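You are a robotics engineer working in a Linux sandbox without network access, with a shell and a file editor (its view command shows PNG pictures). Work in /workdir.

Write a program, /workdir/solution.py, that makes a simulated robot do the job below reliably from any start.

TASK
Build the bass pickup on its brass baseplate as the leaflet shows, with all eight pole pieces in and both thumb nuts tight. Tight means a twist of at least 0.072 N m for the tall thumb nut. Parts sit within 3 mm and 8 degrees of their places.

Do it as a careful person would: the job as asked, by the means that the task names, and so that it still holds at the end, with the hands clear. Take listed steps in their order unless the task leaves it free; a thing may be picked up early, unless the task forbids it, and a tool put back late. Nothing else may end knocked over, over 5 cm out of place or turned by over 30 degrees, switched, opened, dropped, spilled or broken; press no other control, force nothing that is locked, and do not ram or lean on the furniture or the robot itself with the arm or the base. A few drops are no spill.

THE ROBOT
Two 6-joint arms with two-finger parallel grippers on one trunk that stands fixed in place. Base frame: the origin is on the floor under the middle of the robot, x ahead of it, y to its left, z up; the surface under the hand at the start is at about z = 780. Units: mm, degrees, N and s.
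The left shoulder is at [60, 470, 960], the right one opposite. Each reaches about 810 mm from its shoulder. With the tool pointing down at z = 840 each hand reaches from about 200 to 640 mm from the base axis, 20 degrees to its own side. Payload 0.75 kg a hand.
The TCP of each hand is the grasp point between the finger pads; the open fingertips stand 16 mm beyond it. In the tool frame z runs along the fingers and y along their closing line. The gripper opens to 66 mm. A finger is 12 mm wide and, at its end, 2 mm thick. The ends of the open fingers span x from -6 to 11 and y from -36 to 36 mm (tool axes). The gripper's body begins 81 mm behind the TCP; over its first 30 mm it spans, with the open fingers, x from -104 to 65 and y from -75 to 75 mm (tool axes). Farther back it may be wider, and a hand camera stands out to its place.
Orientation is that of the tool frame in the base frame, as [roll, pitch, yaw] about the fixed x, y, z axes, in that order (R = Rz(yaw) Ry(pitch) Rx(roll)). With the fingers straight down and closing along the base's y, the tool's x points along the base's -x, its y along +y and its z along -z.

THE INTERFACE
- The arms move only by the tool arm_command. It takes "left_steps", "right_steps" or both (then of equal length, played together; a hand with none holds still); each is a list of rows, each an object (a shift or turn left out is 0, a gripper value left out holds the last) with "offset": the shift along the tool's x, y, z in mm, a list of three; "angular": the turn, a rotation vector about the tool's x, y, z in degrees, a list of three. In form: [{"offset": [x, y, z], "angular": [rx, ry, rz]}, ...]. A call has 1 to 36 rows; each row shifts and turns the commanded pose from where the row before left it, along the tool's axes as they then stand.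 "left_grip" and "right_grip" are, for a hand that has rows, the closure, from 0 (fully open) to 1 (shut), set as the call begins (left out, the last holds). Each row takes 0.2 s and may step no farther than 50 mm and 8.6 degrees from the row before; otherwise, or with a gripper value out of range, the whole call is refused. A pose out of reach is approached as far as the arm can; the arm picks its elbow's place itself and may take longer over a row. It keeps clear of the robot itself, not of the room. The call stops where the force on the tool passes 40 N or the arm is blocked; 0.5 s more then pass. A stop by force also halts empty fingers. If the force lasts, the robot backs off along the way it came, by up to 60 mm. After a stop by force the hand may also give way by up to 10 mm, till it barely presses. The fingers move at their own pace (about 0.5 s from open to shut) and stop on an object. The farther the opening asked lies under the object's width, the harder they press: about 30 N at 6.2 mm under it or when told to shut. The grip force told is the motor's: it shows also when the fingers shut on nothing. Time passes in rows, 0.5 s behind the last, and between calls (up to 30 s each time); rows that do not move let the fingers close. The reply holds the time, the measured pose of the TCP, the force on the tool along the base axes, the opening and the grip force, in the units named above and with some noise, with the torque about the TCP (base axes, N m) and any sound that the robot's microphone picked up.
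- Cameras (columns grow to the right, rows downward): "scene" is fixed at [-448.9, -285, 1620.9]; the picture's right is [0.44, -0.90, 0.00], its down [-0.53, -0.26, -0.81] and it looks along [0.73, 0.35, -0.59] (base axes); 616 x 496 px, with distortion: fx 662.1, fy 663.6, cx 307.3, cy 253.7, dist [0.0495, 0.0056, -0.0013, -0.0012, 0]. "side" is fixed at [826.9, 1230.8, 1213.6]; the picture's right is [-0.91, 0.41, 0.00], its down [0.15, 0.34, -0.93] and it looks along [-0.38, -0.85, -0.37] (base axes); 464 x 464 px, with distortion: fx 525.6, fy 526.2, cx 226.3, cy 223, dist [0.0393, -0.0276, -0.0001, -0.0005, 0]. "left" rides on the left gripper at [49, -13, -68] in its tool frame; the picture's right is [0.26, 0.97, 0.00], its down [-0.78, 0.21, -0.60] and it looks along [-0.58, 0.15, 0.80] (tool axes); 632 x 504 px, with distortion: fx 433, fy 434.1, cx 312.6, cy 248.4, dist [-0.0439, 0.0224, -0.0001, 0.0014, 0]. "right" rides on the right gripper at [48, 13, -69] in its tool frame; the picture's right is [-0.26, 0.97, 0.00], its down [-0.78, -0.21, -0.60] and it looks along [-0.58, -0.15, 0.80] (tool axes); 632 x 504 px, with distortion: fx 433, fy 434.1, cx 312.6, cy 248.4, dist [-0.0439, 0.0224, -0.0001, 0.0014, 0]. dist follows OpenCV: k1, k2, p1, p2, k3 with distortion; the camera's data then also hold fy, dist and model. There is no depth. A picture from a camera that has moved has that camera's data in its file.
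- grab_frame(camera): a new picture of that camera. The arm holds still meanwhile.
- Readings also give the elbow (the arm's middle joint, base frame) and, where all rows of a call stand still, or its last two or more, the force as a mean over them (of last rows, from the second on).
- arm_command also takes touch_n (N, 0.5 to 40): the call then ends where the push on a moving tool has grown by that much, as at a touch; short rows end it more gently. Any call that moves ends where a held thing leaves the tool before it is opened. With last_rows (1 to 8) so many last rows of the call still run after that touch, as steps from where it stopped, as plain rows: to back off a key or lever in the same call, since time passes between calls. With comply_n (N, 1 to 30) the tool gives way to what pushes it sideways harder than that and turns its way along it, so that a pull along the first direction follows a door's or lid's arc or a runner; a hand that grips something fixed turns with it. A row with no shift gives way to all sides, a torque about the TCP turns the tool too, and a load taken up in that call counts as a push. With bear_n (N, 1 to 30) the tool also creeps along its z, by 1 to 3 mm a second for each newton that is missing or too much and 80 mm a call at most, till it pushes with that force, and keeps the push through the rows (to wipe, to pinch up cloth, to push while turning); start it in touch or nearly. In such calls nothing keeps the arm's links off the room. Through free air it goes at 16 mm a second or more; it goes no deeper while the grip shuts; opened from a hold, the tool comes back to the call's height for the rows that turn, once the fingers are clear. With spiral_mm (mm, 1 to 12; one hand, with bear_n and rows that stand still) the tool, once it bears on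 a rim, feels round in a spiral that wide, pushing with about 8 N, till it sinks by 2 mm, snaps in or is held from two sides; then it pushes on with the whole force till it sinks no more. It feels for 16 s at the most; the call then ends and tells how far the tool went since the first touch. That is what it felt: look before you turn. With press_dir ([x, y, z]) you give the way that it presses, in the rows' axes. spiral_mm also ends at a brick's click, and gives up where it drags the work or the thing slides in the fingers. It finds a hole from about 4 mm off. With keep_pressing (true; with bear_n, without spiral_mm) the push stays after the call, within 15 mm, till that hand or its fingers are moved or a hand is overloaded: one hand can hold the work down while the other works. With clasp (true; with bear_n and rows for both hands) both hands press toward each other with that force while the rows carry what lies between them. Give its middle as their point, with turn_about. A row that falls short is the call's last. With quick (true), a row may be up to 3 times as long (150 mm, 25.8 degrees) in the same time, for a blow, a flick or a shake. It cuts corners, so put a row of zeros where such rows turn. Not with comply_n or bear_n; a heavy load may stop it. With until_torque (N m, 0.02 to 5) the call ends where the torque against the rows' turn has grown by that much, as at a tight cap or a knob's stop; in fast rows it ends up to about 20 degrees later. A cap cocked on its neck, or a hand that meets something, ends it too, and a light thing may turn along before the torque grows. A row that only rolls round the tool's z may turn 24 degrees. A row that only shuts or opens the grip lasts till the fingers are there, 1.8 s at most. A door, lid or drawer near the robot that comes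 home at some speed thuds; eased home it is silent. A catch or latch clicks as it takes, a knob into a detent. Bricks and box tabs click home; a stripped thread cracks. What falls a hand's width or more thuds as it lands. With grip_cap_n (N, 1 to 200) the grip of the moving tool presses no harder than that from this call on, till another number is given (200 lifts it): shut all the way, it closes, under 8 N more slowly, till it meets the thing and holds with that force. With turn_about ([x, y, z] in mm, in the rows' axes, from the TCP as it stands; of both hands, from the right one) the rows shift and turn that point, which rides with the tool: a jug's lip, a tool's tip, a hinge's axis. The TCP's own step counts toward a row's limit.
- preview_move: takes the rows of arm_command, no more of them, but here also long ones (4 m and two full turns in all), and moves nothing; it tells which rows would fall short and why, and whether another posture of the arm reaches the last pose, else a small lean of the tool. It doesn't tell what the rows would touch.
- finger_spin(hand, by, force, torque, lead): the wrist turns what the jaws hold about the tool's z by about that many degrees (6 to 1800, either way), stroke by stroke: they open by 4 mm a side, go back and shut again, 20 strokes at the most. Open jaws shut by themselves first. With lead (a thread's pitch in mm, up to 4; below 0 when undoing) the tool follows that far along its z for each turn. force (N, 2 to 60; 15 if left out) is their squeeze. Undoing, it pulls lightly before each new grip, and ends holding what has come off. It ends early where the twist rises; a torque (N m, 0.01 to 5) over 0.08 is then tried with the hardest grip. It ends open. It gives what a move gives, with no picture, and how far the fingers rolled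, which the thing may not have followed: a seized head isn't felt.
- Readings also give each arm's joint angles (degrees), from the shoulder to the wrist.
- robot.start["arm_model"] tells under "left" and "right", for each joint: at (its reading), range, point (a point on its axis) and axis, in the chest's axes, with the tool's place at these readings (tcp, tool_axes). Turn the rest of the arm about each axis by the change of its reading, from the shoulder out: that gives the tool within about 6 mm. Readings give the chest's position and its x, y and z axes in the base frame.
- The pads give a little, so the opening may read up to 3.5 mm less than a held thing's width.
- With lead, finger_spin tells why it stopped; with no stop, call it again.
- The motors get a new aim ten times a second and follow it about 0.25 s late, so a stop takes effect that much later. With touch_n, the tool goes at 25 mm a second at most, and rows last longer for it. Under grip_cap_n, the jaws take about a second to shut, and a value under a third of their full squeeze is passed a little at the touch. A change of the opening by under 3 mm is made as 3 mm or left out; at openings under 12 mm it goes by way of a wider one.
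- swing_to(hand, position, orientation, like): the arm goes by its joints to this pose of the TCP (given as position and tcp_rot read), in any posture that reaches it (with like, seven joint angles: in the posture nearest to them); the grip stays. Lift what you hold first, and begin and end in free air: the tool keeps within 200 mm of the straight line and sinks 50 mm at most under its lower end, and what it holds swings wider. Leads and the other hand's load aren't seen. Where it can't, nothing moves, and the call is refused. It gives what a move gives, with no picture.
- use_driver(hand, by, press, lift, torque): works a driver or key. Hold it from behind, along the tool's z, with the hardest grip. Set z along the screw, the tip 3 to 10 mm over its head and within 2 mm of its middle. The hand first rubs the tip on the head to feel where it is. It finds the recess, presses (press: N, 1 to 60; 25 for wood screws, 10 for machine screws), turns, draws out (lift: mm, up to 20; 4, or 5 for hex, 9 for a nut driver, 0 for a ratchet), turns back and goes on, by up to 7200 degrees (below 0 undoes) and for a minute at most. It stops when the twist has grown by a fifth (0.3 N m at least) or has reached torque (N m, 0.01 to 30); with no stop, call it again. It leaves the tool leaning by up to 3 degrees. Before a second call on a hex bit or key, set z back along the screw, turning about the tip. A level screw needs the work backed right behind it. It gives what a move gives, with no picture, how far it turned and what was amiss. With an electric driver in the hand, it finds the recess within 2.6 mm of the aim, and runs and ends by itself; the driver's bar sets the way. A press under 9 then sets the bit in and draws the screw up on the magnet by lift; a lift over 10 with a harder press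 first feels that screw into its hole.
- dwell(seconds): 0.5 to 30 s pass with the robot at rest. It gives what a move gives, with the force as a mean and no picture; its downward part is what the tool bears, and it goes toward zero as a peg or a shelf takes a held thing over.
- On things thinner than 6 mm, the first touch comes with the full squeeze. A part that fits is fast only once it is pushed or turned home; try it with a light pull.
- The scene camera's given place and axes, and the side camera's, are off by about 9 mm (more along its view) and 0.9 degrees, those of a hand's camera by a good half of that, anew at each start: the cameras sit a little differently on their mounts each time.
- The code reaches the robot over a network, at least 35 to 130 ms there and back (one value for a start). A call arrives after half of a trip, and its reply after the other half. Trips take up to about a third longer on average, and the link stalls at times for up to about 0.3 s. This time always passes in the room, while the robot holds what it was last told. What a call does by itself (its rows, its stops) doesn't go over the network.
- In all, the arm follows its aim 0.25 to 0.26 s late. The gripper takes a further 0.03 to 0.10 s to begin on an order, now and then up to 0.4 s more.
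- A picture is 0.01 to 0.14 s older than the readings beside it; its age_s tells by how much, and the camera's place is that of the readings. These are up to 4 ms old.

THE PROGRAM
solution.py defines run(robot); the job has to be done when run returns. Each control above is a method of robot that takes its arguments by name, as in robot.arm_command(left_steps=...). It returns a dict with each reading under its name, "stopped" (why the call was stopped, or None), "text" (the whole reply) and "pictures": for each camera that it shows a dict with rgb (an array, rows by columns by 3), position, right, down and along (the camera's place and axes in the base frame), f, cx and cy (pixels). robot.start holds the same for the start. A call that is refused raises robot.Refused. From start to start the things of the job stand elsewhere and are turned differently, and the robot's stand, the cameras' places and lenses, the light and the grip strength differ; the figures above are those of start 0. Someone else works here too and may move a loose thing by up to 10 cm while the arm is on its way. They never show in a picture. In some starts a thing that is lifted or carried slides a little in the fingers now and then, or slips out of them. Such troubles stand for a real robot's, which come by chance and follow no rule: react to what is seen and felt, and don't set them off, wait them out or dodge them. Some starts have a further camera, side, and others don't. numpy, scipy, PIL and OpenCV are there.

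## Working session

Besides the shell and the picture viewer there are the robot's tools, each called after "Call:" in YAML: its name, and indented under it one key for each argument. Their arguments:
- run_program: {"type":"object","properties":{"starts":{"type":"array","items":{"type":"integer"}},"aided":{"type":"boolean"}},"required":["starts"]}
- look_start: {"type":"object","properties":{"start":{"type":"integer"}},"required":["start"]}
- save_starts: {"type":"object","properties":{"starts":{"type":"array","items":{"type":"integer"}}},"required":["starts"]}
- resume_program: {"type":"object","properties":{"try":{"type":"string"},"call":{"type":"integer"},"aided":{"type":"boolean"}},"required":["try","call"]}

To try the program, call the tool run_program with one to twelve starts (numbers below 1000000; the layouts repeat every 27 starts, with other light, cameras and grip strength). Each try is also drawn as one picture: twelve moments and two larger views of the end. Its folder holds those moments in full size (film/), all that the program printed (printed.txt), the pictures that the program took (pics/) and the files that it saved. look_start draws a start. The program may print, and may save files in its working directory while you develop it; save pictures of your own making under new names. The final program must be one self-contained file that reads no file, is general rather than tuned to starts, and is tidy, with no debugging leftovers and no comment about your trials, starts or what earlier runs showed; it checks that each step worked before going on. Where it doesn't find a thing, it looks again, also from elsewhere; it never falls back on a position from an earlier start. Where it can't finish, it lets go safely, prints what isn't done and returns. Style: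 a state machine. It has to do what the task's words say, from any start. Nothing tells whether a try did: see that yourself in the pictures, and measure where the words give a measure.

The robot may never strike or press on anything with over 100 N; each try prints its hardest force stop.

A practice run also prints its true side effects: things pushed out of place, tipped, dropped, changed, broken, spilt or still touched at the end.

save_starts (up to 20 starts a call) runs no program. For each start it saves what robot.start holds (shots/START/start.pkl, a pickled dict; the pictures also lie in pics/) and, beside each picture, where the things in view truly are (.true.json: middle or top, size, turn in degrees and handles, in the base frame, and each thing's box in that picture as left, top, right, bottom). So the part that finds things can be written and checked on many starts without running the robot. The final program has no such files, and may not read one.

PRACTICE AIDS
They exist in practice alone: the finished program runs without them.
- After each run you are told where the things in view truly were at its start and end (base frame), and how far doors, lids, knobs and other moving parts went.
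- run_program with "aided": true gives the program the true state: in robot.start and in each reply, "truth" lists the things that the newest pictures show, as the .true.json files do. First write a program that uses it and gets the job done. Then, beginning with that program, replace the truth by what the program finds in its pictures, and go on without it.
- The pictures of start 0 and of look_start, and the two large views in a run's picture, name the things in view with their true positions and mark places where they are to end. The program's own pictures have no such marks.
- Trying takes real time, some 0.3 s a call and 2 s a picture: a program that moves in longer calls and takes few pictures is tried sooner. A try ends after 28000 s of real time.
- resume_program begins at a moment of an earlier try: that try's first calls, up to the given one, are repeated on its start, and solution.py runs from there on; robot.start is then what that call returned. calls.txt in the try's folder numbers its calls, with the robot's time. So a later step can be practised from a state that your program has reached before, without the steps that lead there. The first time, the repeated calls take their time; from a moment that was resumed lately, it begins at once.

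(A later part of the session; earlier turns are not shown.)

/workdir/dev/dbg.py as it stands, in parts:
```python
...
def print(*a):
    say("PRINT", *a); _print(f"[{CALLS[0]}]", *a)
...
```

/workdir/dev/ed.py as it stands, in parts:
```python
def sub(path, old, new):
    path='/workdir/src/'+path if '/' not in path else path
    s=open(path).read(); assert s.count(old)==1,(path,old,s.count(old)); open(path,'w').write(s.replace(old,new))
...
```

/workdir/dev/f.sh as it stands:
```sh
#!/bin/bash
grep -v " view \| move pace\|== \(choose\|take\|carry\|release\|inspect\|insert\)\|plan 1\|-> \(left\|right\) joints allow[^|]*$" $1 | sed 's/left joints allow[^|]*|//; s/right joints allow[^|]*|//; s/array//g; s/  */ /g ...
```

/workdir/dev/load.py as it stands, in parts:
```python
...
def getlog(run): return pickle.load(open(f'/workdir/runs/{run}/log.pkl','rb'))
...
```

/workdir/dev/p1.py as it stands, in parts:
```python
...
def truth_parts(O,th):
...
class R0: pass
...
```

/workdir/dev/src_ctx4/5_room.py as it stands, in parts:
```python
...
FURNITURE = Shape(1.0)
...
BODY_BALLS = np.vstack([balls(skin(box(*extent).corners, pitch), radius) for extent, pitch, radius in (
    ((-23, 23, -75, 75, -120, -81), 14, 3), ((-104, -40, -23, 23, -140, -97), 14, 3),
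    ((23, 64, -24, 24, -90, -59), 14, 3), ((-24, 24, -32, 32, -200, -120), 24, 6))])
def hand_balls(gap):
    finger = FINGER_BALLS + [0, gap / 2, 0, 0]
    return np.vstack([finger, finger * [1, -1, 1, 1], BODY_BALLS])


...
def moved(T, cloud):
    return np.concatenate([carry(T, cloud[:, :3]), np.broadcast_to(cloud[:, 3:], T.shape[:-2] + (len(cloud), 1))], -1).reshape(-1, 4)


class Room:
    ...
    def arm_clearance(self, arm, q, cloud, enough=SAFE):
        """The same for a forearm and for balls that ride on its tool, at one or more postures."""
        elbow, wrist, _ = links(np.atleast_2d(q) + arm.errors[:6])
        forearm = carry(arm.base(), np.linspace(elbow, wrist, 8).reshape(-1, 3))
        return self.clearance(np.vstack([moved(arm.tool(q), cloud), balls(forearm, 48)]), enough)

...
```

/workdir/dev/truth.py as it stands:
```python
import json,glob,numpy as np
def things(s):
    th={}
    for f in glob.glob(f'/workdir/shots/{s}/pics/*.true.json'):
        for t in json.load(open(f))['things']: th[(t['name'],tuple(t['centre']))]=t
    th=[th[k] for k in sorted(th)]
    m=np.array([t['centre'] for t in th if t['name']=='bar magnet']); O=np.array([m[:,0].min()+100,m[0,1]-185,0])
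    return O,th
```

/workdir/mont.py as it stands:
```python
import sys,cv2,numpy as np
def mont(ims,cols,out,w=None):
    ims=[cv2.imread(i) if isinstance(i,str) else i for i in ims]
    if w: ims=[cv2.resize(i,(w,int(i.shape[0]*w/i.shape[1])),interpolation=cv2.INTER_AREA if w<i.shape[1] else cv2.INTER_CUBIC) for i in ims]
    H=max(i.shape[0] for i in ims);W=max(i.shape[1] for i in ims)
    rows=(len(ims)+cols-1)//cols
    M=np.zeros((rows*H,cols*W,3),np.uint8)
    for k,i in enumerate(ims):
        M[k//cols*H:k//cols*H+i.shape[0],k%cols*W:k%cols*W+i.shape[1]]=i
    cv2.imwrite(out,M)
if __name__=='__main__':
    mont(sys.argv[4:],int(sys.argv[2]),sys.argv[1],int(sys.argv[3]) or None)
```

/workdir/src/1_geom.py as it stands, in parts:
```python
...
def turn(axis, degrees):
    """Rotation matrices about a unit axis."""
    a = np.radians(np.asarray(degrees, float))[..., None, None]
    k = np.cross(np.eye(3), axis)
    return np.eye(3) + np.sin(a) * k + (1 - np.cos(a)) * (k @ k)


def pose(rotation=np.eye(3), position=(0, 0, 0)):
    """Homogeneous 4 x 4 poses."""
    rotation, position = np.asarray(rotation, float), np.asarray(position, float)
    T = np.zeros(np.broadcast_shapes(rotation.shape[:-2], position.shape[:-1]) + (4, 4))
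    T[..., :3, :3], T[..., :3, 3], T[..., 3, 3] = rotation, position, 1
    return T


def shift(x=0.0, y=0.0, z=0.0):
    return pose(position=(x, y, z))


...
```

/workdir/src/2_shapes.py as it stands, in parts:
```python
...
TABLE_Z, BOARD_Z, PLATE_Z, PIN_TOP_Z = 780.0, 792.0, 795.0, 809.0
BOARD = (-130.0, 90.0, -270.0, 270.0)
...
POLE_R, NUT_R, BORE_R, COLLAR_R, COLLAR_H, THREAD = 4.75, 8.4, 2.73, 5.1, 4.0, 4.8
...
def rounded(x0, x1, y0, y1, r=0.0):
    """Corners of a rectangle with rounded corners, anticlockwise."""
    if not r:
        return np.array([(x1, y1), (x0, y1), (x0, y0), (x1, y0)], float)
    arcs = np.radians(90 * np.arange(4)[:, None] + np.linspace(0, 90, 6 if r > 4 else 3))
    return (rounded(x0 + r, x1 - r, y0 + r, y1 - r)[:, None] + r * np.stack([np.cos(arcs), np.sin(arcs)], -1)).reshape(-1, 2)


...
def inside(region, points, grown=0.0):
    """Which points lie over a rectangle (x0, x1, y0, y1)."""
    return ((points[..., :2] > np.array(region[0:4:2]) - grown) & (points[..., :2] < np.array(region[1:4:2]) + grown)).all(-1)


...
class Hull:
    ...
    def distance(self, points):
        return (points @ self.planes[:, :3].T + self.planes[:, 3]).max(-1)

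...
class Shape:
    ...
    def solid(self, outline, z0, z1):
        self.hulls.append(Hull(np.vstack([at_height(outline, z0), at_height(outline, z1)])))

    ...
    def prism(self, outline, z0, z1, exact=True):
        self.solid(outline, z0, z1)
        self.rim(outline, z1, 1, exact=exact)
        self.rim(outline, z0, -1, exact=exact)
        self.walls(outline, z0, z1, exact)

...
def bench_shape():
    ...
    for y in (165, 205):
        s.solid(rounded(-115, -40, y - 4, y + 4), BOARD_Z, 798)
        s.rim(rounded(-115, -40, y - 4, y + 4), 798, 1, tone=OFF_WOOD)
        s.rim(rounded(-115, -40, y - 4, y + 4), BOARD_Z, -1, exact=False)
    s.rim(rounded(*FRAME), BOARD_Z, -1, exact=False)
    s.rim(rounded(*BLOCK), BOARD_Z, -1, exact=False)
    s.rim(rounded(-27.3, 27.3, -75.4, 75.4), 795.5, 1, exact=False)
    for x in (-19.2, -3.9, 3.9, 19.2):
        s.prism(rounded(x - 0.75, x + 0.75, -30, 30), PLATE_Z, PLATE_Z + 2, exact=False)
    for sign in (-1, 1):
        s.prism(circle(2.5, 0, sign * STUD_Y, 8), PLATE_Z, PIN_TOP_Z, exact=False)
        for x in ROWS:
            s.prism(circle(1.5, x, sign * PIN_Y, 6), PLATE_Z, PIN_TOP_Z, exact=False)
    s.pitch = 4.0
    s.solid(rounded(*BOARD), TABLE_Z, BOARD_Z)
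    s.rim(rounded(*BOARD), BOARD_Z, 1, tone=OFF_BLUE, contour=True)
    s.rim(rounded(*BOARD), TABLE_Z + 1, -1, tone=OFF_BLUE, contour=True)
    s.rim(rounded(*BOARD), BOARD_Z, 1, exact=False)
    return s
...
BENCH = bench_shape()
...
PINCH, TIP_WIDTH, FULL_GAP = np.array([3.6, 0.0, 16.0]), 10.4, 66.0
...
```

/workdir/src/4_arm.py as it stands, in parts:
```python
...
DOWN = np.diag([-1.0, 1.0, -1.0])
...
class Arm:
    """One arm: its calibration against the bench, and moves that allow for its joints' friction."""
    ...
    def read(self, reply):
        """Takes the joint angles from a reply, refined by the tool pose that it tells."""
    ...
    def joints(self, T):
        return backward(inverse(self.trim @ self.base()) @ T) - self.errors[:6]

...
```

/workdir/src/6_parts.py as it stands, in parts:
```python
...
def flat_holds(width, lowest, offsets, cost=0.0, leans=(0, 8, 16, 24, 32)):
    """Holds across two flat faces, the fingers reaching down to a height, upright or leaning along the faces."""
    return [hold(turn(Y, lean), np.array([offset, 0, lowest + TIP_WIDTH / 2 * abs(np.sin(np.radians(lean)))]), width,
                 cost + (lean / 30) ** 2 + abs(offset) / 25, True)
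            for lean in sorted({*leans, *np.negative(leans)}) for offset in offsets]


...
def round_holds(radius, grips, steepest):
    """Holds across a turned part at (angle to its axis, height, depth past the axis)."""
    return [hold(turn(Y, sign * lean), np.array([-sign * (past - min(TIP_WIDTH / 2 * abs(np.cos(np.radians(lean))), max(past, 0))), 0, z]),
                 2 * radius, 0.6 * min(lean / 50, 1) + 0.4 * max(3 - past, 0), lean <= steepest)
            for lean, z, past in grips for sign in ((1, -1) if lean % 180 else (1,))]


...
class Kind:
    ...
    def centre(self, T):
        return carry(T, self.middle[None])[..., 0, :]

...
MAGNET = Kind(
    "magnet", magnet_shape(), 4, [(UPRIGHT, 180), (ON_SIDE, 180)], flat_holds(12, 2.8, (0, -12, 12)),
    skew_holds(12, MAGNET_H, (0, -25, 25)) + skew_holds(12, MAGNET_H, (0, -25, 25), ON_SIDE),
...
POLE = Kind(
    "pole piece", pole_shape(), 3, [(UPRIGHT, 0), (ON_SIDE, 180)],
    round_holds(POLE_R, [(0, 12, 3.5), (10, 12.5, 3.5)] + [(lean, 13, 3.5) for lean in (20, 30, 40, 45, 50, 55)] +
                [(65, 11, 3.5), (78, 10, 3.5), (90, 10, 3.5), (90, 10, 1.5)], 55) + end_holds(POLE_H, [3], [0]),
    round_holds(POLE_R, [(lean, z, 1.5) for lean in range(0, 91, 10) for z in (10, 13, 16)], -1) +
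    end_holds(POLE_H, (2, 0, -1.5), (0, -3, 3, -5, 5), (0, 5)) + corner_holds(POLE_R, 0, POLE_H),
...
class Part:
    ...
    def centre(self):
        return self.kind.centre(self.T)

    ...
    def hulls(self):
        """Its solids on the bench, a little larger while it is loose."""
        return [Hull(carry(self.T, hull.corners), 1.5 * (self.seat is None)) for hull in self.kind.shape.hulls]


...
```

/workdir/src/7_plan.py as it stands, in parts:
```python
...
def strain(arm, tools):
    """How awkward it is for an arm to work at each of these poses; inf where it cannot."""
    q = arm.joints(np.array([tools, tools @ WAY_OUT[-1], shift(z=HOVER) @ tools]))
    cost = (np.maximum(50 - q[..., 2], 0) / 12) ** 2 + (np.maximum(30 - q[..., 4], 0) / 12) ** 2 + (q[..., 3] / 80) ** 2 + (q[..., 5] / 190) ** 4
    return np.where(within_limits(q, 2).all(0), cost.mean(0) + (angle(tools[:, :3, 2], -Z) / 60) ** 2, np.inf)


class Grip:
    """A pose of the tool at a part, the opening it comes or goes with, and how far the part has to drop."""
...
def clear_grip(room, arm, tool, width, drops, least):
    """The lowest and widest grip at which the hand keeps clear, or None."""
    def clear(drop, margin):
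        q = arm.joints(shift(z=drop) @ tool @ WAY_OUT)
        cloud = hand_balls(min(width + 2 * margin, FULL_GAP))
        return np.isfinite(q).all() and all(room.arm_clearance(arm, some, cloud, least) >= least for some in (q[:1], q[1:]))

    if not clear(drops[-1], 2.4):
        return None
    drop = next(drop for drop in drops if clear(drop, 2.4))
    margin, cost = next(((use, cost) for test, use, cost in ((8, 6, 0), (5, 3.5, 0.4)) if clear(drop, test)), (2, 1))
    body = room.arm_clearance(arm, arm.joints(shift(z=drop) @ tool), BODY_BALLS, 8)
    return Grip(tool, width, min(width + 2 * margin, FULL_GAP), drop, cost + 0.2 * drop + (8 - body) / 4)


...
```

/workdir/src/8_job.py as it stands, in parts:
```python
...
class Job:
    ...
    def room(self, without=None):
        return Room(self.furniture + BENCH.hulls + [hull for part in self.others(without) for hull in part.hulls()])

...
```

```bash
cd /workdir; dev/f.sh runs/015_start19/log.txt 165 | awk -F'[][]' '$2>=268' | grep -E "PRINT|approach|seated|seen|stock|felt|put seat|slid" | cut -c1-150 | sed -n '1,200p' | awk 'NR>22' | head -120
```

```text
[414] 651s PRINT the pole piece does not sit right
[414] 651s == approach pole piece [ 69.8 -289.93 785.02] right seat None lean 12 open 9.5/21.5 cpu 124
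[417] 673s seen pole piece [ 69.8 -289.93 785.02] [-0.91 -0.07 -0.02] 1 deg 0.84/76
[428] 684s put seat None [ 22.93 -141.1 796.79] up [0. 1. 0.] lean 12 open 21.1 drop 0.0
[439] 697s seen pole piece [ 15. -135. 796.79] [-0.56 -1.07 -0.03] 0 deg 0.79/76
[439] 697s == approach pole piece [ 14.44 -136.07 796.76] right seat 5 lean 35 open 9.5/21.5 cpu 130
[441] 704s seen pole piece [ 14.44 -136.07 796.76] [ 0.39 0. -0.03] 2 deg 0.60/77
[452] 715s put seat 5 [ 11.5 -9.5 802. ] up [0. 0. 1.] lean 55 open 21.1 drop 5.2
[474] 758s held pole piece slid [ 0.62 -0.24 -1.08 0.1 -9.05 -0.17] 0.79/43 F[2.5 3. 6.9] gap 8.1 g 33.0
[474] 758s felt 21.7 [ -2.05 -2.63 -21.88 1.84 9.99 0.71] F[2.5 3. 6.9] gap 8.1 g 33.0
[497] 799s felt 20.9 [ -4.24 -2.83 -20.9 0.16 1.22 1.35] F[ -4.1 -14. 9.6] gap 8.1 g 33.0
[520] 838s felt 20.9 [ -2.98 -0.89 -20.86 0.08 1.49 0.36] F[ 0. -6.5 9.1] gap 8.1 g 32.8
[522] 840s held pole piece slid [ 0.02 0.19 0.15 0.01 18.54 0.07] 0.92/38 F[ 0.5 1.1 -6. ] gap 8.1 g 32.8
[522] 840s PRINT setback in insert: the pole piece does not go in
[524] 842s put seat None [-57.75 -41.88 796.79] up [0. 1. 0.] lean 26 open 21.1 drop 0.0
[527] 850s held pole piece slid [-0.7 -0.11 0.66 -0.12 -7.27 0.23] 0.81/43 F[-3.6 -8.3 1.6] gap 8.1 g 33.1
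[527] 850s put seat None [-57.75 -41.88 796.79] up [0. 1. 0.] lean 33 open 16.1 drop 0.0
[538] 866s seen pole piece [-65. -35. 796.79] [-0.71 0.29 -0.03] 0 deg 0.73/77
[538] 866s == approach pole piece [-65.71 -34.71 796.77] right seat 5 lean 35 open 9.5/16.5 cpu 139
[540] 870s seen pole piece [-65.71 -34.71 796.77] [ 0.01 0.01 -0.02] 0 deg 0.68/77
[551] 881s put seat 5 [ 11.5 -9.5 802. ] up [0. 0. 1.] lean 54 open 21.1 drop 5.2
[573] 923s felt 18.6 [ -4.49 -2.43 -18.56 0.17 1.74 -0.22] F[ 0.7 -4.6 8.7] gap 8.1 g 33.0
[575] 940s felt 17.7 [ -6.76 -3.77 -17.71 -0.46 1.44 1.02] F[ -1. -14.3 8.5] gap 8.1 g 33.2
[598] 980s felt 18.1 [ -2.78 -1.98 -18.12 0.01 1.29 -0.28] F[ -3.7 -12.4 9.4] gap 8.1 g 33.0
[600] 982s held pole piece slid [ -0.74 -0.2 -0.34 0.17 -11.48 -0.24] 0.72/40 F[ 1.5 4.2 -4. ] gap 8.1 g 33.4
[621] 1021s felt 19.5 [ -3.88 1.12 -19.49 -0.06 1.53 6.12] F[ -2.4 -15.1 7.7] gap 8.1 g 32.9
[623] 1023s PRINT setback in insert: the pole piece does not go in
[625] 1025s put seat None [-55. -10. 792.] up [0. 0. 1.] lean 43 open 21.1 drop 0.0
[640] 1045s seen pole piece [-55. -10. 802.] [-0.23 1.04 -0. ] 0 deg 0.84/79
[640] 1045s == approach pole piece [-55.23 -8.96 802. ] right seat 4 lean 20 open 9.5/21.5 cpu 146
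[642] 1048s seen pole piece [-55.23 -8.96 802. ] [ 0.58 -0.68 -0. ] 0 deg 0.84/80
[653] 1060s put seat 4 [ 11.5 -28.5 802. ] up [0. 0. 1.] lean 20 open 21.1 drop 3.0
[674] 1082s seated pole piece 4 [-0.13 -0.01 3.54 0.05 0.25 0. ] 0.62/52 first 0.43 truth (([ 24., -37., 813.]), -164.0, 168)
[679] 1100s seated pole piece 4 [ 0.63 0.26 -0.17 -0.36 0.06 -0. ] 0.52/104 first 0.52 truth (([ 24., -37., 813.]), -164.0, 168)
[679] 1100s PRINT the pole piece does not sit right
[679] 1100s == approach pole piece [ 13.98 -27.76 815.38] left seat 7 lean 10 open 9.5/21.5 cpu 151
[681] 1103s seen pole piece [ 13.98 -27.76 815.38] [-0.25 -2.34 11.08] 0 deg 0.55/75
[681] 1103s == approach pole piece [ 13.73 -30.11 826.46] left seat 6 lean 0 open 9.5/21.5 cpu 154
[683] 1108s seen pole piece [ 13.73 -30.11 826.46] [-0.15 -2.45 -0.01] 0 deg 0.49/75
[693] 1119s PRINT setback in take: the pole piece is not in the fingers
[694] 1120s PRINT a pole piece is not where it should be
[703] 1143s stock {'pole piece': 2}
[726] 1186s stock {'pole piece': 2}
[726] 1186s == approach pole piece [-141. -265.97 785.11] right seat None lean 0 open 9.5/21.5 cpu 197
[729] 1224s seen pole piece [-141. -265.97 785.11] [ 0.14 -0.04 -0.02] 1 deg 0.71/77
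[740] 1236s put seat None [ 6.64 -154.51 796.79] up [0. 1. 0.] lean 0 open 21.1 drop 0.0
[751] 1248s seen pole piece [ 15. -160. 796.79] [-0.21 0.49 -0.03] 2 deg 0.72/78
[751] 1248s == approach pole piece [ 14.79 -159.51 796.76] right seat 5 lean 35 open 9.5/21.5 cpu 201
[753] 1257s seen pole piece [ 14.79 -159.51 796.76] [-0.01 -0.21 -0.03] 1 deg 0.58/77
[764] 1269s put seat 5 [ 11.5 -9.5 802. ] up [0. 0. 1.] lean 55 open 21.1 drop 4.5
[786] 1311s felt 20.6 [ -3.39 -0.96 -20.64 -1.23 0.27 1.87] F[-4.6 -5.8 9.9] gap 8.1 g 33.2
[809] 1352s felt 19.0 [ -4.55 -0.54 -19.01 -1.28 0.94 1.53] F[9.5 6.9 8.1] gap 8.1 g 33.1
[832] 1392s held pole piece slid [-1.35 -0.2 1.94 -0.06 -0.35 0.04] 0.81/42 F[-0.4 -4.9 8.6] gap 8.1 g 32.8
[832] 1392s felt 18.8 [ -4.84 -2.76 -18.77 -1.21 0.44 2.16] F[-0.4 -4.9 8.6] gap 8.1 g 32.8
[834] 1394s PRINT setback in insert: the pole piece does not go in
[836] 1396s put seat None [-51.57 30.61 796.79] up [0. 1. 0.] lean 36 open 21.1 drop 0.0
[848] 1412s seen pole piece [-55. 40. 796.79] [-0.55 -0.73 -0.04] 0 deg 0.78/77
[848] 1412s == approach pole piece [-55.55 39.27 796.75] left seat 5 lean 45 open 9.5/21.5 cpu 216
[851] 1435s seen pole piece [-55.55 39.27 796.75] [0.43 0.3 0.01] 0 deg 0.61/76
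[862] 1446s held pole piece slid [-1.66 0.52 3.69 -0.09 14.96 -0.05] 0.80/35 F[ 1.3 -1.3 -5.4] gap 7.8 g 33.2
[862] 1446s put seat 5 [ 11.5 -9.5 802. ] up [0. 0. 1.] lean 30 open 20.8 drop 0.0
[877] 1481s felt 12.0 [ 5.47 -0.96 -11.97 0.43 1.73 -0.86] F[-0.4 5.4 7. ] gap 7.8 g 32.6
[888] 1507s felt 10.6 [ 0.93 2.51 -10.57 -0.04 0.88 0.81] F[ 4. -7. 11.2] gap 7.8 g 33.4
[890] 1524s felt 9.9 [-0.34 3.73 -9.9 0.26 1.16 2.38] F[-5.8 12. 10.8] gap 7.8 g 32.7
[905] 1555s felt 9.9 [ 2.15 1.78 -9.85 -0.55 0.18 -1.73] F[-4.1 11. 6.5] gap 7.8 g 32.3
[908] 1558s seated pole piece 5 [ 0.87 0.17 0.08 -0.03 0.1 0. ] 0.44/48 first 0.44 truth (([ 23., -19., 813.]), 112.0, 15)
[913] 1571s seated pole piece 5 [ 1.25 -0.15 0.13 0.08 0.53 -0. ] 0.58/96 first 0.58 truth (([ 23., -19., 813.]), 112.0, 15)
[913] 1571s PRINT the pole piece does not sit right
[913] 1571s == approach pole piece [ 14.73 -9.24 812.13] right seat None makeshift lean 9 open 9.5/21.5 cpu 223
[917] 1587s seen pole piece [ 14.73 -9.24 812.13] [ 2.07 -17.46 14.33] 1 deg 0.67/75
[917] 1587s == approach pole piece [ 16.8 -26.7 826.46] left seat 5 lean 10 open 9.5/21.5 cpu 225
[920] 1601s seen pole piece [ 16.8 -26.7 826.46] [-1.14 4.78 -5.21] 90 deg 0.49/76
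[920] 1601s == approach pole piece [ 15.65 -21.92 821.25] left seat 7 lean 50 open 9.5/21.5 cpu 227
[922] 1607s seen pole piece [ 15.65 -21.92 821.25] [-0.97 0.55 0.01] 6 deg 0.48/79
[933] 1619s put seat 7 [ 11.5 28.5 802. ] up [0. 0. 1.] lean 40 open 21.1 drop 4.5
[948] 1654s felt 5.5 [ 3.48 -2.81 -5.47 -0.33 1.16 0.65] F[ 2.4 -7.5 10.3] gap 8.1 g 33.0
[951] 1657s seated pole piece 7 [ 0.99 -0.11 0.29 0.08 0.27 0. ] 0.20/46 first 0.20 truth (([ 14., 17., 820.]), 128.0, 91)
[956] 1670s seated pole piece 7 [-0.54 -0.1 -0.04 0.12 0.16 0. ] 0.41/92 first 0.41 truth (([ 14., 17., 820.]), 128.0, 91)
[956] 1670s PRINT a pole piece is not where it should be
[967] 1692s stock {'pole piece': 1}
[990] 1735s stock {}
[990] 1735s == approach pole piece [ 12.67 -9.74 821.14] left seat 4 lean 45 open 9.5/21.5 cpu 262
[992] 1758s seen pole piece [ 12.67 -9.74 821.14] [ 1.7 0.6 -0.01] 2 deg 0.45/75
[1003] 1769s held pole piece slid [-7.98 0.95 2.45 0.05 8.99 -0.09] 0.68/34 F[-0.8 -0.4 -5.4] gap 7.8 g 33.5
[1003] 1769s put seat 4 [ 11.5 -28.5 802. ] up [0. 0. 1.] lean 36 open 20.8 drop 0.0
[1019] 1791s seated pole piece 4 [-0.08 0.14 -0.08 0.02 -0.03 -0. ] 0.65/48 first 0.65 truth (([ 22., -38., 812.]), -165.0, 180)
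[1019] 1791s == approach pole piece [ 3.5 26.64 821. ] left seat None lean 0 open 9.5/21.5 cpu 281
[1021] 1815s seen pole piece [ 3.5 26.64 821. ] [ 0.71 0.09 -0.01] 1 deg 0.76/78
[1032] 1827s put seat None [-90.58 85.02 796.79] up [0. 1. 0.] lean 0 open 21.1 drop 0.0
[1043] 1843s seen pole piece [-90. 95. 796.79] [-0.76 0.47 -0.02] 0 deg 0.71/78
[1043] 1843s == approach pole piece [-90.76 95.47 796.77] left seat 7 lean 40 open 9.5/21.5 cpu 285
[1045] 1848s seen pole piece [-90.76 95.47 796.77] [ 0.01 0.7 -0.02] 1 deg 0.62/76
[1056] 1859s put seat 7 [ 11.5 28.5 802. ] up [0. 0. 1.] lean 50 open 21.1 drop 5.2
[1067] 1891s felt 4.7 [-0.44 -2.29 -4.68 0.48 1.16 2.82] F[ 4.6 -17.5 6.1] gap 8.1 g 33.2
[1070] 1894s seated pole piece 7 [ 0.05 -0.04 0.07 -0.03 0.01 -0. ] 0.33/42 first 0.33 truth (([ 23., 20., 812.]), 146.0, 1)
[1075] 1907s seated pole piece 7 [-0.85 0.23 -0.01 -0.17 -0.17 -0. ] 0.59/92 first 0.59 truth (([ 23., 20., 812.]), 146.0, 1)
[1075] 1907s PRINT no pole piece is within reach
[1104] 1971s stock {}
[1104] 1971s PRINT no pole piece is within reach
[1131] 2050s stock {}
[1131] 2050s == approach pole piece [ 48.74 -24.19 796.81] right seat None lean 12 open 9.5/21.5 cpu 364
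[1135] 2090s seen pole piece [ 48.74 -24.19 796.81] [-0.38 -0.41 -0.02] 0 deg 0.68/76
[1146] 2102s put seat None [ 6.13 -182.9 796.79] up [0. 1. 0.] lean 12 open 21.1 drop 0.0
[1157] 2115s seen pole piece [ 0. -175. 796.79] [-0.12 0.14 -0.03] 0 deg 0.92/76
[1157] 2115s == approach pole piece [ -0.12 -174.86 796.77] right seat 5 lean 45 open 9.5/16.5 cpu 368
[1159] 2119s seen pole piece [ -0.12 -174.86 796.77] [ 0.37 -0.17 -0.01] 0 deg 0.68/79
[1170] 2130s put seat 5 [ 11.5 -9.5 802. ] up [0. 0. 1.] lean 45 open 21.1 drop 4.5
[1186] 2152s seated pole piece 5 [-0.39 -0.17 0.66 0.09 -0.08 -0. ] 0.78/46 first 0.78 truth (([ 22., -19., 812.]), 25.0, 180)
[1186] 2152s PRINT no pole piece is within reach
[1209] 2195s stock {}
[1209] 2195s PRINT no pole piece is within reach
[1234] 2252s stock {}
[1234] 2252s PRINT no pole piece is within reach
[1266] 2327s stock {}
[1266] 2327s PRINT no pole piece is within reach
[1289] 2385s stock {}
[1289] 2385s PRINT no pole piece is within reach
[1313] 2446s stock {}
[1314] 2460s PRINT Not done: 1 x pole piece not fitted, 1 x cover not fitted, 2 x thumb nut not fitted
```

```bash
cd /workdir; export OPENBLAS_NUM_THREADS=1; cat > dev/c2.py <<'E'
exec(open('dev/load.py').read())
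run='015_start19'; O,TT=things(19)
L=getlog(run)
print([ (np.array(t['centre'])-O).astype(int).tolist()+[t['yaw'],t['tilt']] for t in TT if 'pole' in t['name']])
for e in L:
    if e[0]=='stock': print(e[1],[(n[:4],(T@[0,0,10,1])[:3].round().tolist(),T[:3,2].round(1).tolist()) for n,T,s in e[2] if s is None and n=='pole piece'])
pos={}
for e in L:
    if e[0]=='truth':
        for t in e[2]: pos[t['name']]=(np.array(t['centre'])-O).astype(int).tolist()+[t['yaw'],t['tilt']]
print(pos)
E
python dev/c2.py; cat dev/p1.py
```

```text
[[-140, -266, 785, 90.0, 90], [-135, -48, 790, 49.0, 0], [-98, 61, 802, 175.0, 0], [-46, 56, 802, -122.0, 0], [-8, -220, 802, -22.0, 0], [68, -65, 802, -102.0, 0], [70, -290, 785, -173.0, 90], [102, -40, 785, 94.0, 90]]
30 [('pole', [-135.0, -48.0, 790.0], [-0.0, -0.0, 1.0]), ('pole', [102.0, -40.0, 785.0], [1.0, 0.1, 0.0]), ('pole', [70.0, -290.0, 785.0], [0.1, -1.0, -0.0]), ('pole', [-98.0, 61.0, 802.0], [-0.0, -0.0, 1.0]), ('pole', [-140.0, -266.0, 785.0], [1.0, -0.0, -0.0]), ('pole', [-46.0, 56.0, 802.0], [0.0, 0.0, 1.0]), ('pole', [68.0, -65.0, 802.0], [0.0, -0.0, 1.0]), ('pole', [-8.0, -220.0, 802.0], [0.0, 0.0, 1.0])]
55 [('pole', [-140.0, -266.0, 785.0], [1.0, -0.0, -0.0]), ('pole', [-8.0, -220.0, 802.0], [-0.0, 0.0, 1.0]), ('pole', [70.0, -290.0, 785.0], [0.1, -1.0, -0.0]), ('pole', [-135.0, -48.0, 791.0], [-0.0, 0.0, 1.0]), ('pole', [-46.0, 56.0, 803.0], [-0.0, 0.0, 1.0]), ('pole', [-98.0, 61.0, 803.0], [-0.0, -0.0, 1.0]), ('pole', [102.0, -40.0, 785.0], [1.0, 0.1, -0.0]), ('pole', [68.0, -65.0, 802.0], [-0.0, -0.0, 1.0])]
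703 [('pole', [-140.0, -266.0, 785.0], [1.0, -0.0, -0.0]), ('pole', [102.0, -40.0, 785.0], [1.0, 0.1, -0.0])]
726 [('pole', [102.0, -40.0, 785.0], [1.0, 0.1, -0.0]), ('pole', [-141.0, -266.0, 785.0], [1.0, -0.0, 0.0])]
967 [('pole', [4.0, 27.0, 821.0], [0.8, 0.6, -0.0]), ('pole', [102.0, -40.0, 785.0], [1.0, 0.1, -0.0]), ('pole', [13.0, -10.0, 821.0], [1.0, -0.0, -0.0])]
990 [('pole', [3.0, 27.0, 821.0], [0.8, 0.6, -0.0]), ('pole', [102.0, -40.0, 785.0], [1.0, 0.1, -0.0]), ('pole', [-128.0, 300.0, 785.0], [1.0, 0.2, 0.0]), ('pole', [13.0, -10.0, 821.0], [1.0, -0.1, -0.0])]
1104 [('pole', [-128.0, 300.0, 785.0], [1.0, 0.2, 0.0]), ('pole', [102.0, -40.0, 785.0], [1.0, 0.1, -0.0])]
1131 [('pole', [-128.0, 300.0, 785.0], [1.0, 0.2, 0.0]), ('pole', [49.0, -24.0, 797.0], [1.0, -0.2, -0.0])]
1209 [('pole', [-128.0, 300.0, 785.0], [1.0, 0.2, 0.0])]
1234 [('pole', [-128.0, 300.0, 785.0], [1.0, 0.2, 0.0])]
1266 [('pole', [-128.0, 300.0, 785.0], [1.0, 0.2, 0.0])]
1289 [('pole', [-128.0, 300.0, 785.0], [1.0, 0.2, 0.0])]
1313 [('pole', [-128.0, 300.0, 785.0], [1.0, 0.2, 0.0])]
exec(open('dev/load.py').read())
KN={'bar magnet':MAGNET,'pickup coil':COIL,'pole piece':POLE,'pickup cover':COVER,'tall thumb nut':NUT}
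def truth_parts(O,th):
    P=[]
    for t in th:
        k=KN.get(t['name'])
        if not k: continue
        c=np.array(t['centre'])-O; tilt=t['tilt']
        if k.round: rest=UPRIGHT if tilt<30 else ON_HEAD if tilt>150 else turn(Y,90)
        else: rest=UPRIGHT if tilt<60 else ON_SIDE
        z=798 if k is MAGNET else BOARD_Z if inside(BOARD,c) else TABLE_Z
        P.append(Part(k,k.resting(rest,np.array([[c[0],c[1],t['yaw'],z]]))[0]))
    return P
class R0: pass
def note(w,*a):
    global last
    if w=='plan': last=a
if __name__=='__main__':
  for s in map(int,sys.argv[1:]):
    O,th=things(s); r=R0(); r.start=pickle.load(open(f'shots/{s}/start.pkl','rb')); parts=truth_parts(O,th)
    arms=[Arm(r,h,O) for h in('left','right')]; plat=box(-700,195-O[0],-900,900,700,840); active=arms[1]
    def room_without(x): return Room(FURNITURE.hulls+BENCH.hulls+[plat]+[h for p in parts if p is not x for h in p.hulls()])
    out=[]; t0=time.process_time(); rng=np.random.default_rng(1)
    for k in ORDER:
        n=0
        while any(p.kind is k and p.seat is None for p in parts) and n<24:
            t=plan_take(k,parts,room_without,arms,active,rng); n+=1
            if t is None: out.append('FAIL:%s%s'%(k.name,[(p.centre.round(),p.T[:3,2].round(1)) for p in parts if p.kind is k and p.seat is None])); break
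            mk=t.target is None; h=inverse(t.part.T)@t.take.tool; seat=t.seat
            if not plan_put(t,inverse(h),t.take.width,parts,room_without(t.part),rng): out.append('NOPUT:'+k.name); break
            active=t.arm; t.part.T,t.part.seat=t.target,t.seat
            if not k.round and t.target[2,2]<.99: t.part.T=k.resting(UPRIGHT,np.array([[*k.centre(t.target)[:2],np.degrees(np.arctan2(t.target[1,0],t.target[0,0])),BOARD_Z]]))[0]
            txt='%s%s%s%d/%d'%(k.name[0] if k is not COVER else 'V',t.arm.hand[0].upper(),'*' if mk else '~' if t.seat is None else '',angle(t.take.tool[:3,2],-Z).round(),angle(t.put.tool[:3,2],-Z).round())+('!' if t.take.opening-t.take.width<5 else '')+('?' if seat!=t.seat else '')
            if mk: txt+='(w%.0f tip%.0f at%s)'%(t.take.width,np.degrees(np.arcsin(h[2,1])),carry(h,PINCH[None])[0].round())
            if mk or t.seat is None or k not in(MAGNET,POLE) or '?' in txt: out.append(txt)
    for p in parts:
        if p.kind is NUT and p.seat is not None:
            for p.snug in (False,True):
                st=plan_strokes(p,room_without(p),arms,active); out.append('S:'+('%s/l%.0f/s%.0f/z%.0f'%(st[0].hand[0],angle(st[1][:3,2],-Z),st[2],carry(st[1],PINCH[None])[0,2]-800) if st else 'FAIL'))
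    print(s,'%.0fs'%(time.process_time()-t0),*out,flush=True)Traceback (most recent call last):
  File "/workdir/dev/c2.py", line 10, in <module>
    for t in e[2]: pos[t['name']]=(np.array(t['centre'])-O).astype(int).tolist()+[t['yaw'],t['tilt']]
                                                                                  ~^^^^^^^
KeyError: 'yaw'
```

```bash
cd /workdir; export OPENBLAS_NUM_THREADS=1; cat > dev/c3.py <<'E'
exec(open('dev/load.py').read())
for s in range(27):
    O,TT=things(s)
    print(s,O[:2].round(),[ (t['name'].split()[-1][:3],(np.array(t['centre'])-O).astype(int).tolist(),t['yaw'],t['tilt']) for t in TT if ('pole' in t['name'] or 'nut' in t['name']) and 20<t['tilt']<160 and not inside(BOARD,np.array(t['centre'])-O,-15) and inside(BOARD,np.array(t['centre'])-O,45)])
for run in sorted(glob.glob('runs/01[3-9]_start*')):
    run=run[5:]; O,TT=things(int(run.split('start')[1]))
    try: e=next(e for e in getlog(run) if e[0]=='stock')
    except Exception: continue
    out=[]
    for n,T,_ in e[2]:
        if n in('pole piece','thumb nut') and abs(T[2,2])<.5:
            c=(T@[0,0,10,1])[:3]; t=min(TT,key=lambda t:np.linalg.norm(np.array(t['centre'])-O-c))
            out.append('%s%.0f'%(n[0],(np.degrees(np.arctan2(T[1,2],T[0,2]))-t.get('yaw',0))%360))
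    print(run,*out)
E
python dev/c3.py
```

```text
0 [380. 180.] [('pie', [79, -281, 785], 2.0, 90), ('nut', [-122, -19, 800], -127.0, 90)]
1 [380.  30.] [('pie', [109, -156, 785], 94.0, 90), ('nut', [83, -1, 801], -5.0, 90)]
2 [480. 180.] [('nut', [-121, -102, 801], 0.0, 90), ('nut', [-59, -293, 788], -103.0, 90)]
3 [430. -70.] [('pie', [101, -53, 785], -87.0, 90), ('pie', [112, 130, 785], 88.0, 90), ('nut', [104, -112, 788], -85.0, 90)]
4 [380. 130.] [('nut', [-145, -107, 788], 174.0, 90), ('nut', [-43, 266, 800], 46.0, 90)]
5 [380. 130.] []
6 [430. -70.] [('pie', [-152, -207, 785], 89.0, 90)]
7 [380. 130.] [('nut', [-118, -78, 800], 4.0, 90)]
8 [380. -20.] [('nut', [-162, -230, 788], 120.0, 90), ('nut', [119, -59, 788], -56.0, 90)]
9 [480. -20.] [('pie', [-143, -54, 785], 90.0, 90), ('pie', [-90, -282, 785], 5.0, 90), ('nut', [99, 105, 788], -3.0, 90)]
10 [480.  80.] [('nut', [-124, -25, 800], -31.0, 90), ('nut', [9, 261, 800], -17.0, 90)]
11 [430.  30.] [('nut', [-155, -164, 788], -169.0, 90)]
12 [380.  80.] [('pie', [-150, -37, 785], -96.0, 90), ('nut', [-110, -297, 788], -105.0, 90)]
13 [380. -20.] [('nut', [-149, -206, 788], 109.0, 90)]
14 [430. 180.] [('pie', [101, -11, 785], -91.0, 90)]
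15 [430. 180.] [('pie', [101, -247, 785], -85.0, 90), ('pie', [101, -90, 785], -96.0, 90), ('nut', [-133, -283, 788], -177.0, 90)]
16 [380.  80.] [('pie', [-31, -283, 785], 180.0, 90), ('pie', [103, 92, 785], 90.0, 90), ('nut', [-90, -286, 788], -24.0, 90)]
17 [380. -20.] [('pie', [-140, -17, 785], 97.0, 90), ('pie', [-96, -280, 785], -2.0, 90)]
18 [430. 180.] [('pie', [-87, -283, 785], 6.0, 90), ('pie', [-38, -281, 785], -180.0, 90), ('nut', [-143, 13, 791], 168.0, 56)]
19 [380.  30.] [('pie', [-140, -266, 785], 90.0, 90), ('pie', [70, -290, 785], -173.0, 90), ('pie', [102, -40, 785], 94.0, 90), ('nut', [-157, -179, 788], 154.0, 90), ('nut', [-125, 51, 800], 21.0, 90)]
20 [380. 130.] [('pie', [-150, -156, 785], 88.0, 90), ('pie', [-140, -84, 785], 90.0, 90), ('pie', [100, -151, 785], 89.0, 90), ('nut', [-145, -22, 788], 140.0, 90), ('nut', [-144, 160, 791], -178.0, 60)]
21 [430.  30.] [('pie', [-93, -280, 785], 1.0, 90), ('nut', [84, -3, 800], -148.0, 90)]
22 [480. -20.] []
23 [480. -20.] [('pie', [103, 98, 785], 87.0, 90)]
24 [430. -70.] [('pie', [-142, 211, 785], -98.0, 90)]
25 [430.  80.] [('nut', [-149, 68, 788], -171.0, 90)]
26 [480. 130.] [('nut', [-148, 244, 788], -174.0, 90)]
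014_start0 t90 t90 p267
014_start11 t113 t90
014_start5 t187
014_start7 t270 t92
015_start1 t124 t259 p271
015_start17 t89 t271 p272 p90
015_start19 t90 t270 p270 p90 p270
015_start20 t89 t170 p270 p270 p269
```

```bash
cd /workdir; export OPENBLAS_NUM_THREADS=1; sed -i "s/else turn(Y,90)/else ON_SIDE/" dev/p1.py; (timeout 560 python -u dev/p1.py 3 14 15 16 19 23 > /tmp/p1a.txt 2>&1 &) ; timeout 560 python -u dev/p1.py 6 9 12 18 21 24 8 > /tmp/p1b.txt 2>&1; sleep 5; cat /tmp/p1a.txt /tmp/p1b.txt
```

```text
3 24s cL24/24 cL*20/20!(w24 tip16 at[-18.  -0.   6.]) cR32/32 FAIL:pole piece[(array([101., -53., 785.]), array([-1. , -0.1,  0. ]))] VR0/0 tR35/56 tR~21/21 tR53/38 S:r/l0/s108/z16 S:r/l0/s36/z10 S:l/l6/s114/z15 S:l/l6/s48/z9
14 35s cL0/0 cL16/16 pR~20/20 FAIL:pole piece[(array([101., -11., 785.]), array([-1.,  0.,  0.]))] VL24/24 tL0/0 tL34/56 S:l/l0/s84/z16 S:l/l0/s36/z10 S:l/l0/s108/z16 S:l/l0/s36/z10
15 31s cL0/0 cL16/16 pR*14/14(w10 tip-0 at[-0. -1. 10.]) FAIL:pole piece[(array([101., -90., 785.]), array([-1. ,  0.1,  0. ]))] VL24/24 tR47/44 tR~0/10 tL46/44 S:l/l0/s108/z16 S:l/l0/s36/z10 S:l/l0/s84/z16 S:l/l0/s36/z10
16 32s cL0/0 cL24/24 FAIL:pole piece[(array([103.,  92., 785.]), array([ 1., -0.,  0.]))] VR16/24 tR35/56 tR~10/0 tR53/38 S:r/l3/s108/z15 S:r/l3/s48/z9 S:l/l0/s108/z16 S:l/l0/s36/z10
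19 49s cL0/0 cL*18/7(w26 tip32 at[33. -2.  3.]) cL0/0 pR~0/0 pR~0/0 FAIL:pole piece[(array([102., -40., 785.]), array([1. , 0.1, 0. ]))] VR8/8 tR47/44 tL34/56 S:l/l0/s108/z16 S:l/l3/s42/z9 S:r/l0/s108/z16 S:r/l3/s48/z9
23 16s cL24/24 cL*25/25(w23 tip-8 at[ 0. -0.  8.]) cL32/32 FAIL:pole piece[(array([103.,  98., 785.]), array([ 1. , -0.1,  0. ]))] VR16/16 tR41/50 tL35/56 S:l/l6/s108/z15 S:l/l6/s48/z9 S:r/l0/s108/z16 S:r/l3/s36/z9
6 26s cR0/0 cL~16/16 cR0/0 VR*29/24(w52 tip0 at[-38.   0.  18.]) VR0/0 tR34/56 tR~0/0 tR53/38 S:l/l6/s114/z15 S:l/l6/s48/z9 S:r/l0/s108/z16 S:r/l0/s36/z10
9 17s cL24/24 cL~0/0 cR24/24 VR21/16 tR~21/18! tR53/38 tL*30/20(w22 tip-90 at[ 4. -0. 11.]) tR35/56 S:l/l6/s108/z15 S:l/l6/s48/z9 S:r/l0/s108/z16 S:r/l3/s36/z9
12 33s cL8/8 cL8/8! pL~0/0 VR24/24 tL41/50 tR~0/0 tR46/44 S:l/l0/s108/z16 S:l/l0/s36/z10 S:r/l3/s108/z15 S:r/l3/s48/z9
18 36s cL0/0 cL0/0 pR~30/30 pR~40/50 pR~40/50 VL24/24 tL34/56 tL~0/0 tL47/44 S:l/l0/s108/z16 S:l/l0/s36/z10 S:l/l0/s84/z16 S:l/l0/s36/z10
21 17s cL8/8 cL*16/16(w24 tip16 at[0. 0. 6.]) cL8/8 VR16/16 tL40/50 tL~10/0 tL52/38 S:l/l0/s108/z16 S:l/l0/s36/z10 S:r/l3/s108/z15 S:r/l3/s42/z9
24 29s cL24/24 cL*32/7(w50 tip0 at[-21.   4.  12.]) cL32/32 pL~12/12 VR0/0 tR40/50 tR~21/18 tR53/38 S:r/l0/s108/z16 S:r/l0/s36/z10 S:l/l6/s114/z15 S:l/l6/s48/z9
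8 25s cL8/8 cL8/8 VR0/0 tR34/56 tR*31/31!(w17 tip0 at[ 0. -0. 17.]) tR46/44 S:r/l0/s108/z16 S:r/l3/s42/z9 S:l/l0/s108/z16 S:l/l3/s48/z9
```

```bash
cd /workdir; export OPENBLAS_NUM_THREADS=1; cat > dev/c4.py <<'E'
__name__='x'
exec(open('dev/p1.py').read())
s=int(sys.argv[1]); O,th=things(s); r=R0(); r.start=pickle.load(open(f'shots/{s}/start.pkl','rb')); parts=truth_parts(O,th)
arms=[Arm(r,h,O) for h in('left','right')]
p=[p for p in parts if p.kind is POLE and p.centre[0]>95][-1]; print(p.centre)
H={'case':FURNITURE.hulls[1],'guitar':FURNITURE.hulls[2],'board':BENCH.hulls[-1],'table':FURNITURE.hulls[0]}
for lean in (10,15,20,25,30,35,40):
  for dx in (0,3,6):
    for past in (1.5,):
        R=turn(Y,-lean)@DOWN; pt=p.centre+dx*X+past*R[:,2]*1.0; T=pose(R,pt-R@PINCH)
        out=[]
        for n,h in H.items():
            c=moved(T,hand_balls(14.3)); d=h.distance(c[:,:3])-c[:,3]; out.append('%s %.1f %s'%(n,d.min(),hand_balls(14.3)[d.argmin(),[0,2]].round()))
        print(lean,dx,*out,[strain(a,T[None])[0].round(1) for a in arms])
E
python dev/c4.py 19; python - <<'E'
import sys; sys.path[:0]=['/workdir/dev']
from truth import things
import numpy as np
for s in (19,3,14,16):
    O,th=things(s)
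    print(s,[(t['name'],(np.array(t['centre'])-O).astype(int).tolist(),t.get('size')) for t in th if 'case' in t['name'] or 'guitar' in t['name'] or 'bass ' in t['name']])
E
```

```text
[102.   -40.   784.79]
10 0 case 0.8 [-27. -40.] guitar -26.6 [-104.  -97.] board 2.4 [11.  3.] table 2.1 [ 9. 16.] [np.float64(inf), np.float64(inf)]
10 3 case -2.2 [-27. -40.] guitar -27.7 [-104.  -97.] board 4.7 [11.  3.] table 2.1 [ 9. 16.] [np.float64(inf), np.float64(inf)]
10 6 case -5.2 [-27. -40.] guitar -27.7 [-104.  -97.] board 6.8 [12.  0.] table 2.1 [ 9. 16.] [np.float64(inf), np.float64(inf)]
15 0 case 6.0 [-27. -40.] guitar -15.1 [-104.  -97.] board 1.6 [11.  3.] table 1.7 [ 9. 16.] [np.float64(inf), np.float64(1.5)]
15 3 case 3.0 [-27. -40.] guitar -18.1 [-104.  -97.] board 3.7 [12.  0.] table 1.7 [ 9. 16.] [np.float64(inf), np.float64(1.9)]
15 6 case 0.0 [-27. -40.] guitar -20.7 [-104.  -97.] board 5.8 [12.  0.] table 1.7 [ 9. 16.] [np.float64(inf), np.float64(inf)]
20 0 case 11.4 [-27. -40.] guitar -3.0 [-104.  -97.] board 0.6 [11.  3.] table 1.3 [ 9. 16.] [np.float64(inf), np.float64(0.4)]
20 3 case 8.4 [-27. -40.] guitar -6.0 [-104.  -97.] board 2.7 [12.  0.] table 1.3 [ 9. 16.] [np.float64(inf), np.float64(0.5)]
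20 6 case 5.4 [-27. -40.] guitar -9.0 [-104.  -97.] board 4.8 [12. -2.] table 1.3 [ 9. 16.] [np.float64(inf), np.float64(0.6)]
25 0 case 16.8 [-27. -40.] guitar 9.6 [-104.  -97.] board -0.4 [11.  3.] table 0.9 [ 9. 16.] [np.float64(0.8), np.float64(0.3)]
25 3 case 13.8 [-27. -40.] guitar 6.6 [-104.  -97.] board 1.5 [12.  0.] table 0.9 [ 9. 16.] [np.float64(1.0), np.float64(0.3)]
25 6 case 10.8 [-27. -40.] guitar 3.6 [-104.  -97.] board 3.5 [12. -2.] table 0.9 [ 9. 16.] [np.float64(1.1), np.float64(0.3)]
30 0 case 19.9 [-2. 16.] guitar 22.6 [-104.  -97.] board -1.2 [11.  3.] table 0.6 [ 9. 16.] [np.float64(0.5), np.float64(0.4)]
30 3 case 16.9 [-2. 16.] guitar 19.6 [-104.  -97.] board 0.3 [12.  0.] table 0.6 [ 9. 16.] [np.float64(0.5), np.float64(0.4)]
30 6 case 13.9 [-2. 16.] guitar 16.6 [-104.  -97.] board 2.1 [12. -2.] table 0.6 [ 9. 16.] [np.float64(0.5), np.float64(0.4)]
35 0 case 20.1 [-2. 16.] guitar 35.8 [-104.  -97.] board -1.7 [11.  3.] table 0.3 [ 9. 16.] [np.float64(0.6), np.float64(0.6)]
35 3 case 17.1 [-2. 16.] guitar 32.8 [-104.  -97.] board -0.4 [12.  0.] table 0.3 [ 9. 16.] [np.float64(0.6), np.float64(0.6)]
35 6 case 14.1 [-2. 16.] guitar 29.8 [-104.  -97.] board 0.8 [12. -2.] table 0.3 [ 9. 16.] [np.float64(0.6), np.float64(0.6)]
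40 0 case 20.3 [-2. 16.] guitar 49.2 [-104.  -97.] board -2.3 [12.  0.] table 0.0 [ 9. 16.] [np.float64(0.8), np.float64(0.8)]
40 3 case 17.3 [-2. 16.] guitar 46.2 [-104.  -97.] board -1.0 [12.  0.] table 0.0 [ 9. 16.] [np.float64(0.8), np.float64(0.8)]
40 6 case 14.3 [-2. 16.] guitar 43.2 [-104.  -97.] board 0.1 [12. -2.] table 0.0 [ 9. 16.] [np.float64(0.8), np.float64(0.8)]
19 []
3 []
14 []
16 []
```

```bash
cd /workdir; export OPENBLAS_NUM_THREADS=1; python - <<'E'
exec(open('dev/ed.py').read())
sub('src/6_parts.py','round_holds(POLE_R, [(lean, z, 1.5) for lean in range(0, 91, 10) for z in (10, 13, 16)], -1) +',
 'round_holds(POLE_R, [(lean, z, 1.5) for lean in range(0, 91, 5) for z in (5, 7.5, 10, 13, 16) if z > 9 or lean > 45], -1) +')
sub('src/6_parts.py','flat_holds(12, 2.8, (0, -12, 12))','flat_holds(12, 4, (0, -12, 12))')
sub('src/2_shapes.py','''        s.prism(rounded(x - 0.75, x + 0.75, -30, 30), PLATE_Z, PLATE_Z + 2, exact=False)
''','''        s.prism(rounded(x - 0.75, x + 0.75, -30, 30), PLATE_Z, PLATE_Z + 2, exact=False)
        s.solid(rounded(x - 0.75, x + 0.75, -30, 30), PLATE_Z, PLATE_Z + 3.2)
''')
sub('src/7_plan.py','''    body = room.arm_clearance(arm, arm.joints(shift(z=drop) @ tool), BODY_BALLS, 8)
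    return Grip(tool, width, min(width + 2 * margin, FULL_GAP), drop, cost + 0.2 * drop + (8 - body) / 4)''',
'''    q, opening = arm.joints(shift(z=drop) @ tool), min(width + 2 * margin, FULL_GAP)
    body, fingers = room.arm_clearance(arm, q, BODY_BALLS, 8), room.arm_clearance(arm, q, hand_balls(opening), 1.5)
    return Grip(tool, width, opening, drop, cost + 0.2 * drop + (8 - body) / 4 + (1.5 - fingers) / 3)''')
E
cat dev/ed.py; (timeout 560 python -u dev/p1.py 3 14 15 > /tmp/p1a.txt 2>&1 &) ; timeout 560 python -u dev/p1.py 16 19 23 > /tmp/p1b.txt 2>&1; sleep 5; cat /tmp/p1a.txt /tmp/p1b.txt
```

```text
def sub(path, old, new):
    path='/workdir/src/'+path if '/' not in path else path
    s=open(path).read(); assert s.count(old)==1,(path,old,s.count(old)); open(path,'w').write(s.replace(old,new))
def between(path, a, b, new):
    path='/workdir/src/'+path if '/' not in path else path
    s=open(path).read(); assert s.count(a)==1,(a,s.count(a)); i=s.index(a); j=s.index(b,i+1) if b else len(s); open(path,'w').write(s[:i]+new+s[j:])
3 61s cL24/24 cL*20/20!(w24 tip16 at[-18.  -0.   6.]) cR32/32 pR*27/25(w10 tip0 at[0. 0. 5.]) VR0/0 tR35/56 tR~21/21 tR52/38 S:r/l0/s108/z16 S:r/l0/s36/z10 S:l/l6/s114/z15 S:l/l6/s48/z9
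14 82s cL0/0 cL16/16 pR~20/20 pL*25/25(w10 tip0 at[-0.  0.  5.]) VL24/24 tL0/0 tL34/56 S:l/l0/s84/z16 S:l/l0/s36/z10 S:l/l0/s108/z16 S:l/l0/s36/z10
16 71s cL0/0 cL24/24 pL*30/30(w10 tip-0 at[ 0. -0. 15.]) VR16/24 tR35/56 tR~10/0 tR52/38 S:r/l3/s108/z15 S:r/l3/s48/z9 S:l/l0/s108/z16 S:l/l0/s36/z10
19 87s cL0/0 cL*18/7(w26 tip32 at[33. -2.  3.]) cL0/0 pR~0/0 pR~0/0 pR*25/25(w10 tip0 at[-0.  0. 15.]) pR~0/0 VR8/8 tR47/44 tL34/56 S:l/l0/s108/z16 S:l/l3/s42/z9 S:r/l0/s108/z16 S:r/l3/s48/z9
23 25s cL24/24 cL*25/25(w23 tip-8 at[ 0. -0.  8.]) cL32/32 pL*30/30(w10 tip0 at[ 0. -0. 15.]) VR16/16 tR41/50 tL35/56 S:l/l6/s108/z15 S:l/l6/s48/z9 S:r/l0/s108/z16 S:r/l3/s36/z9
```

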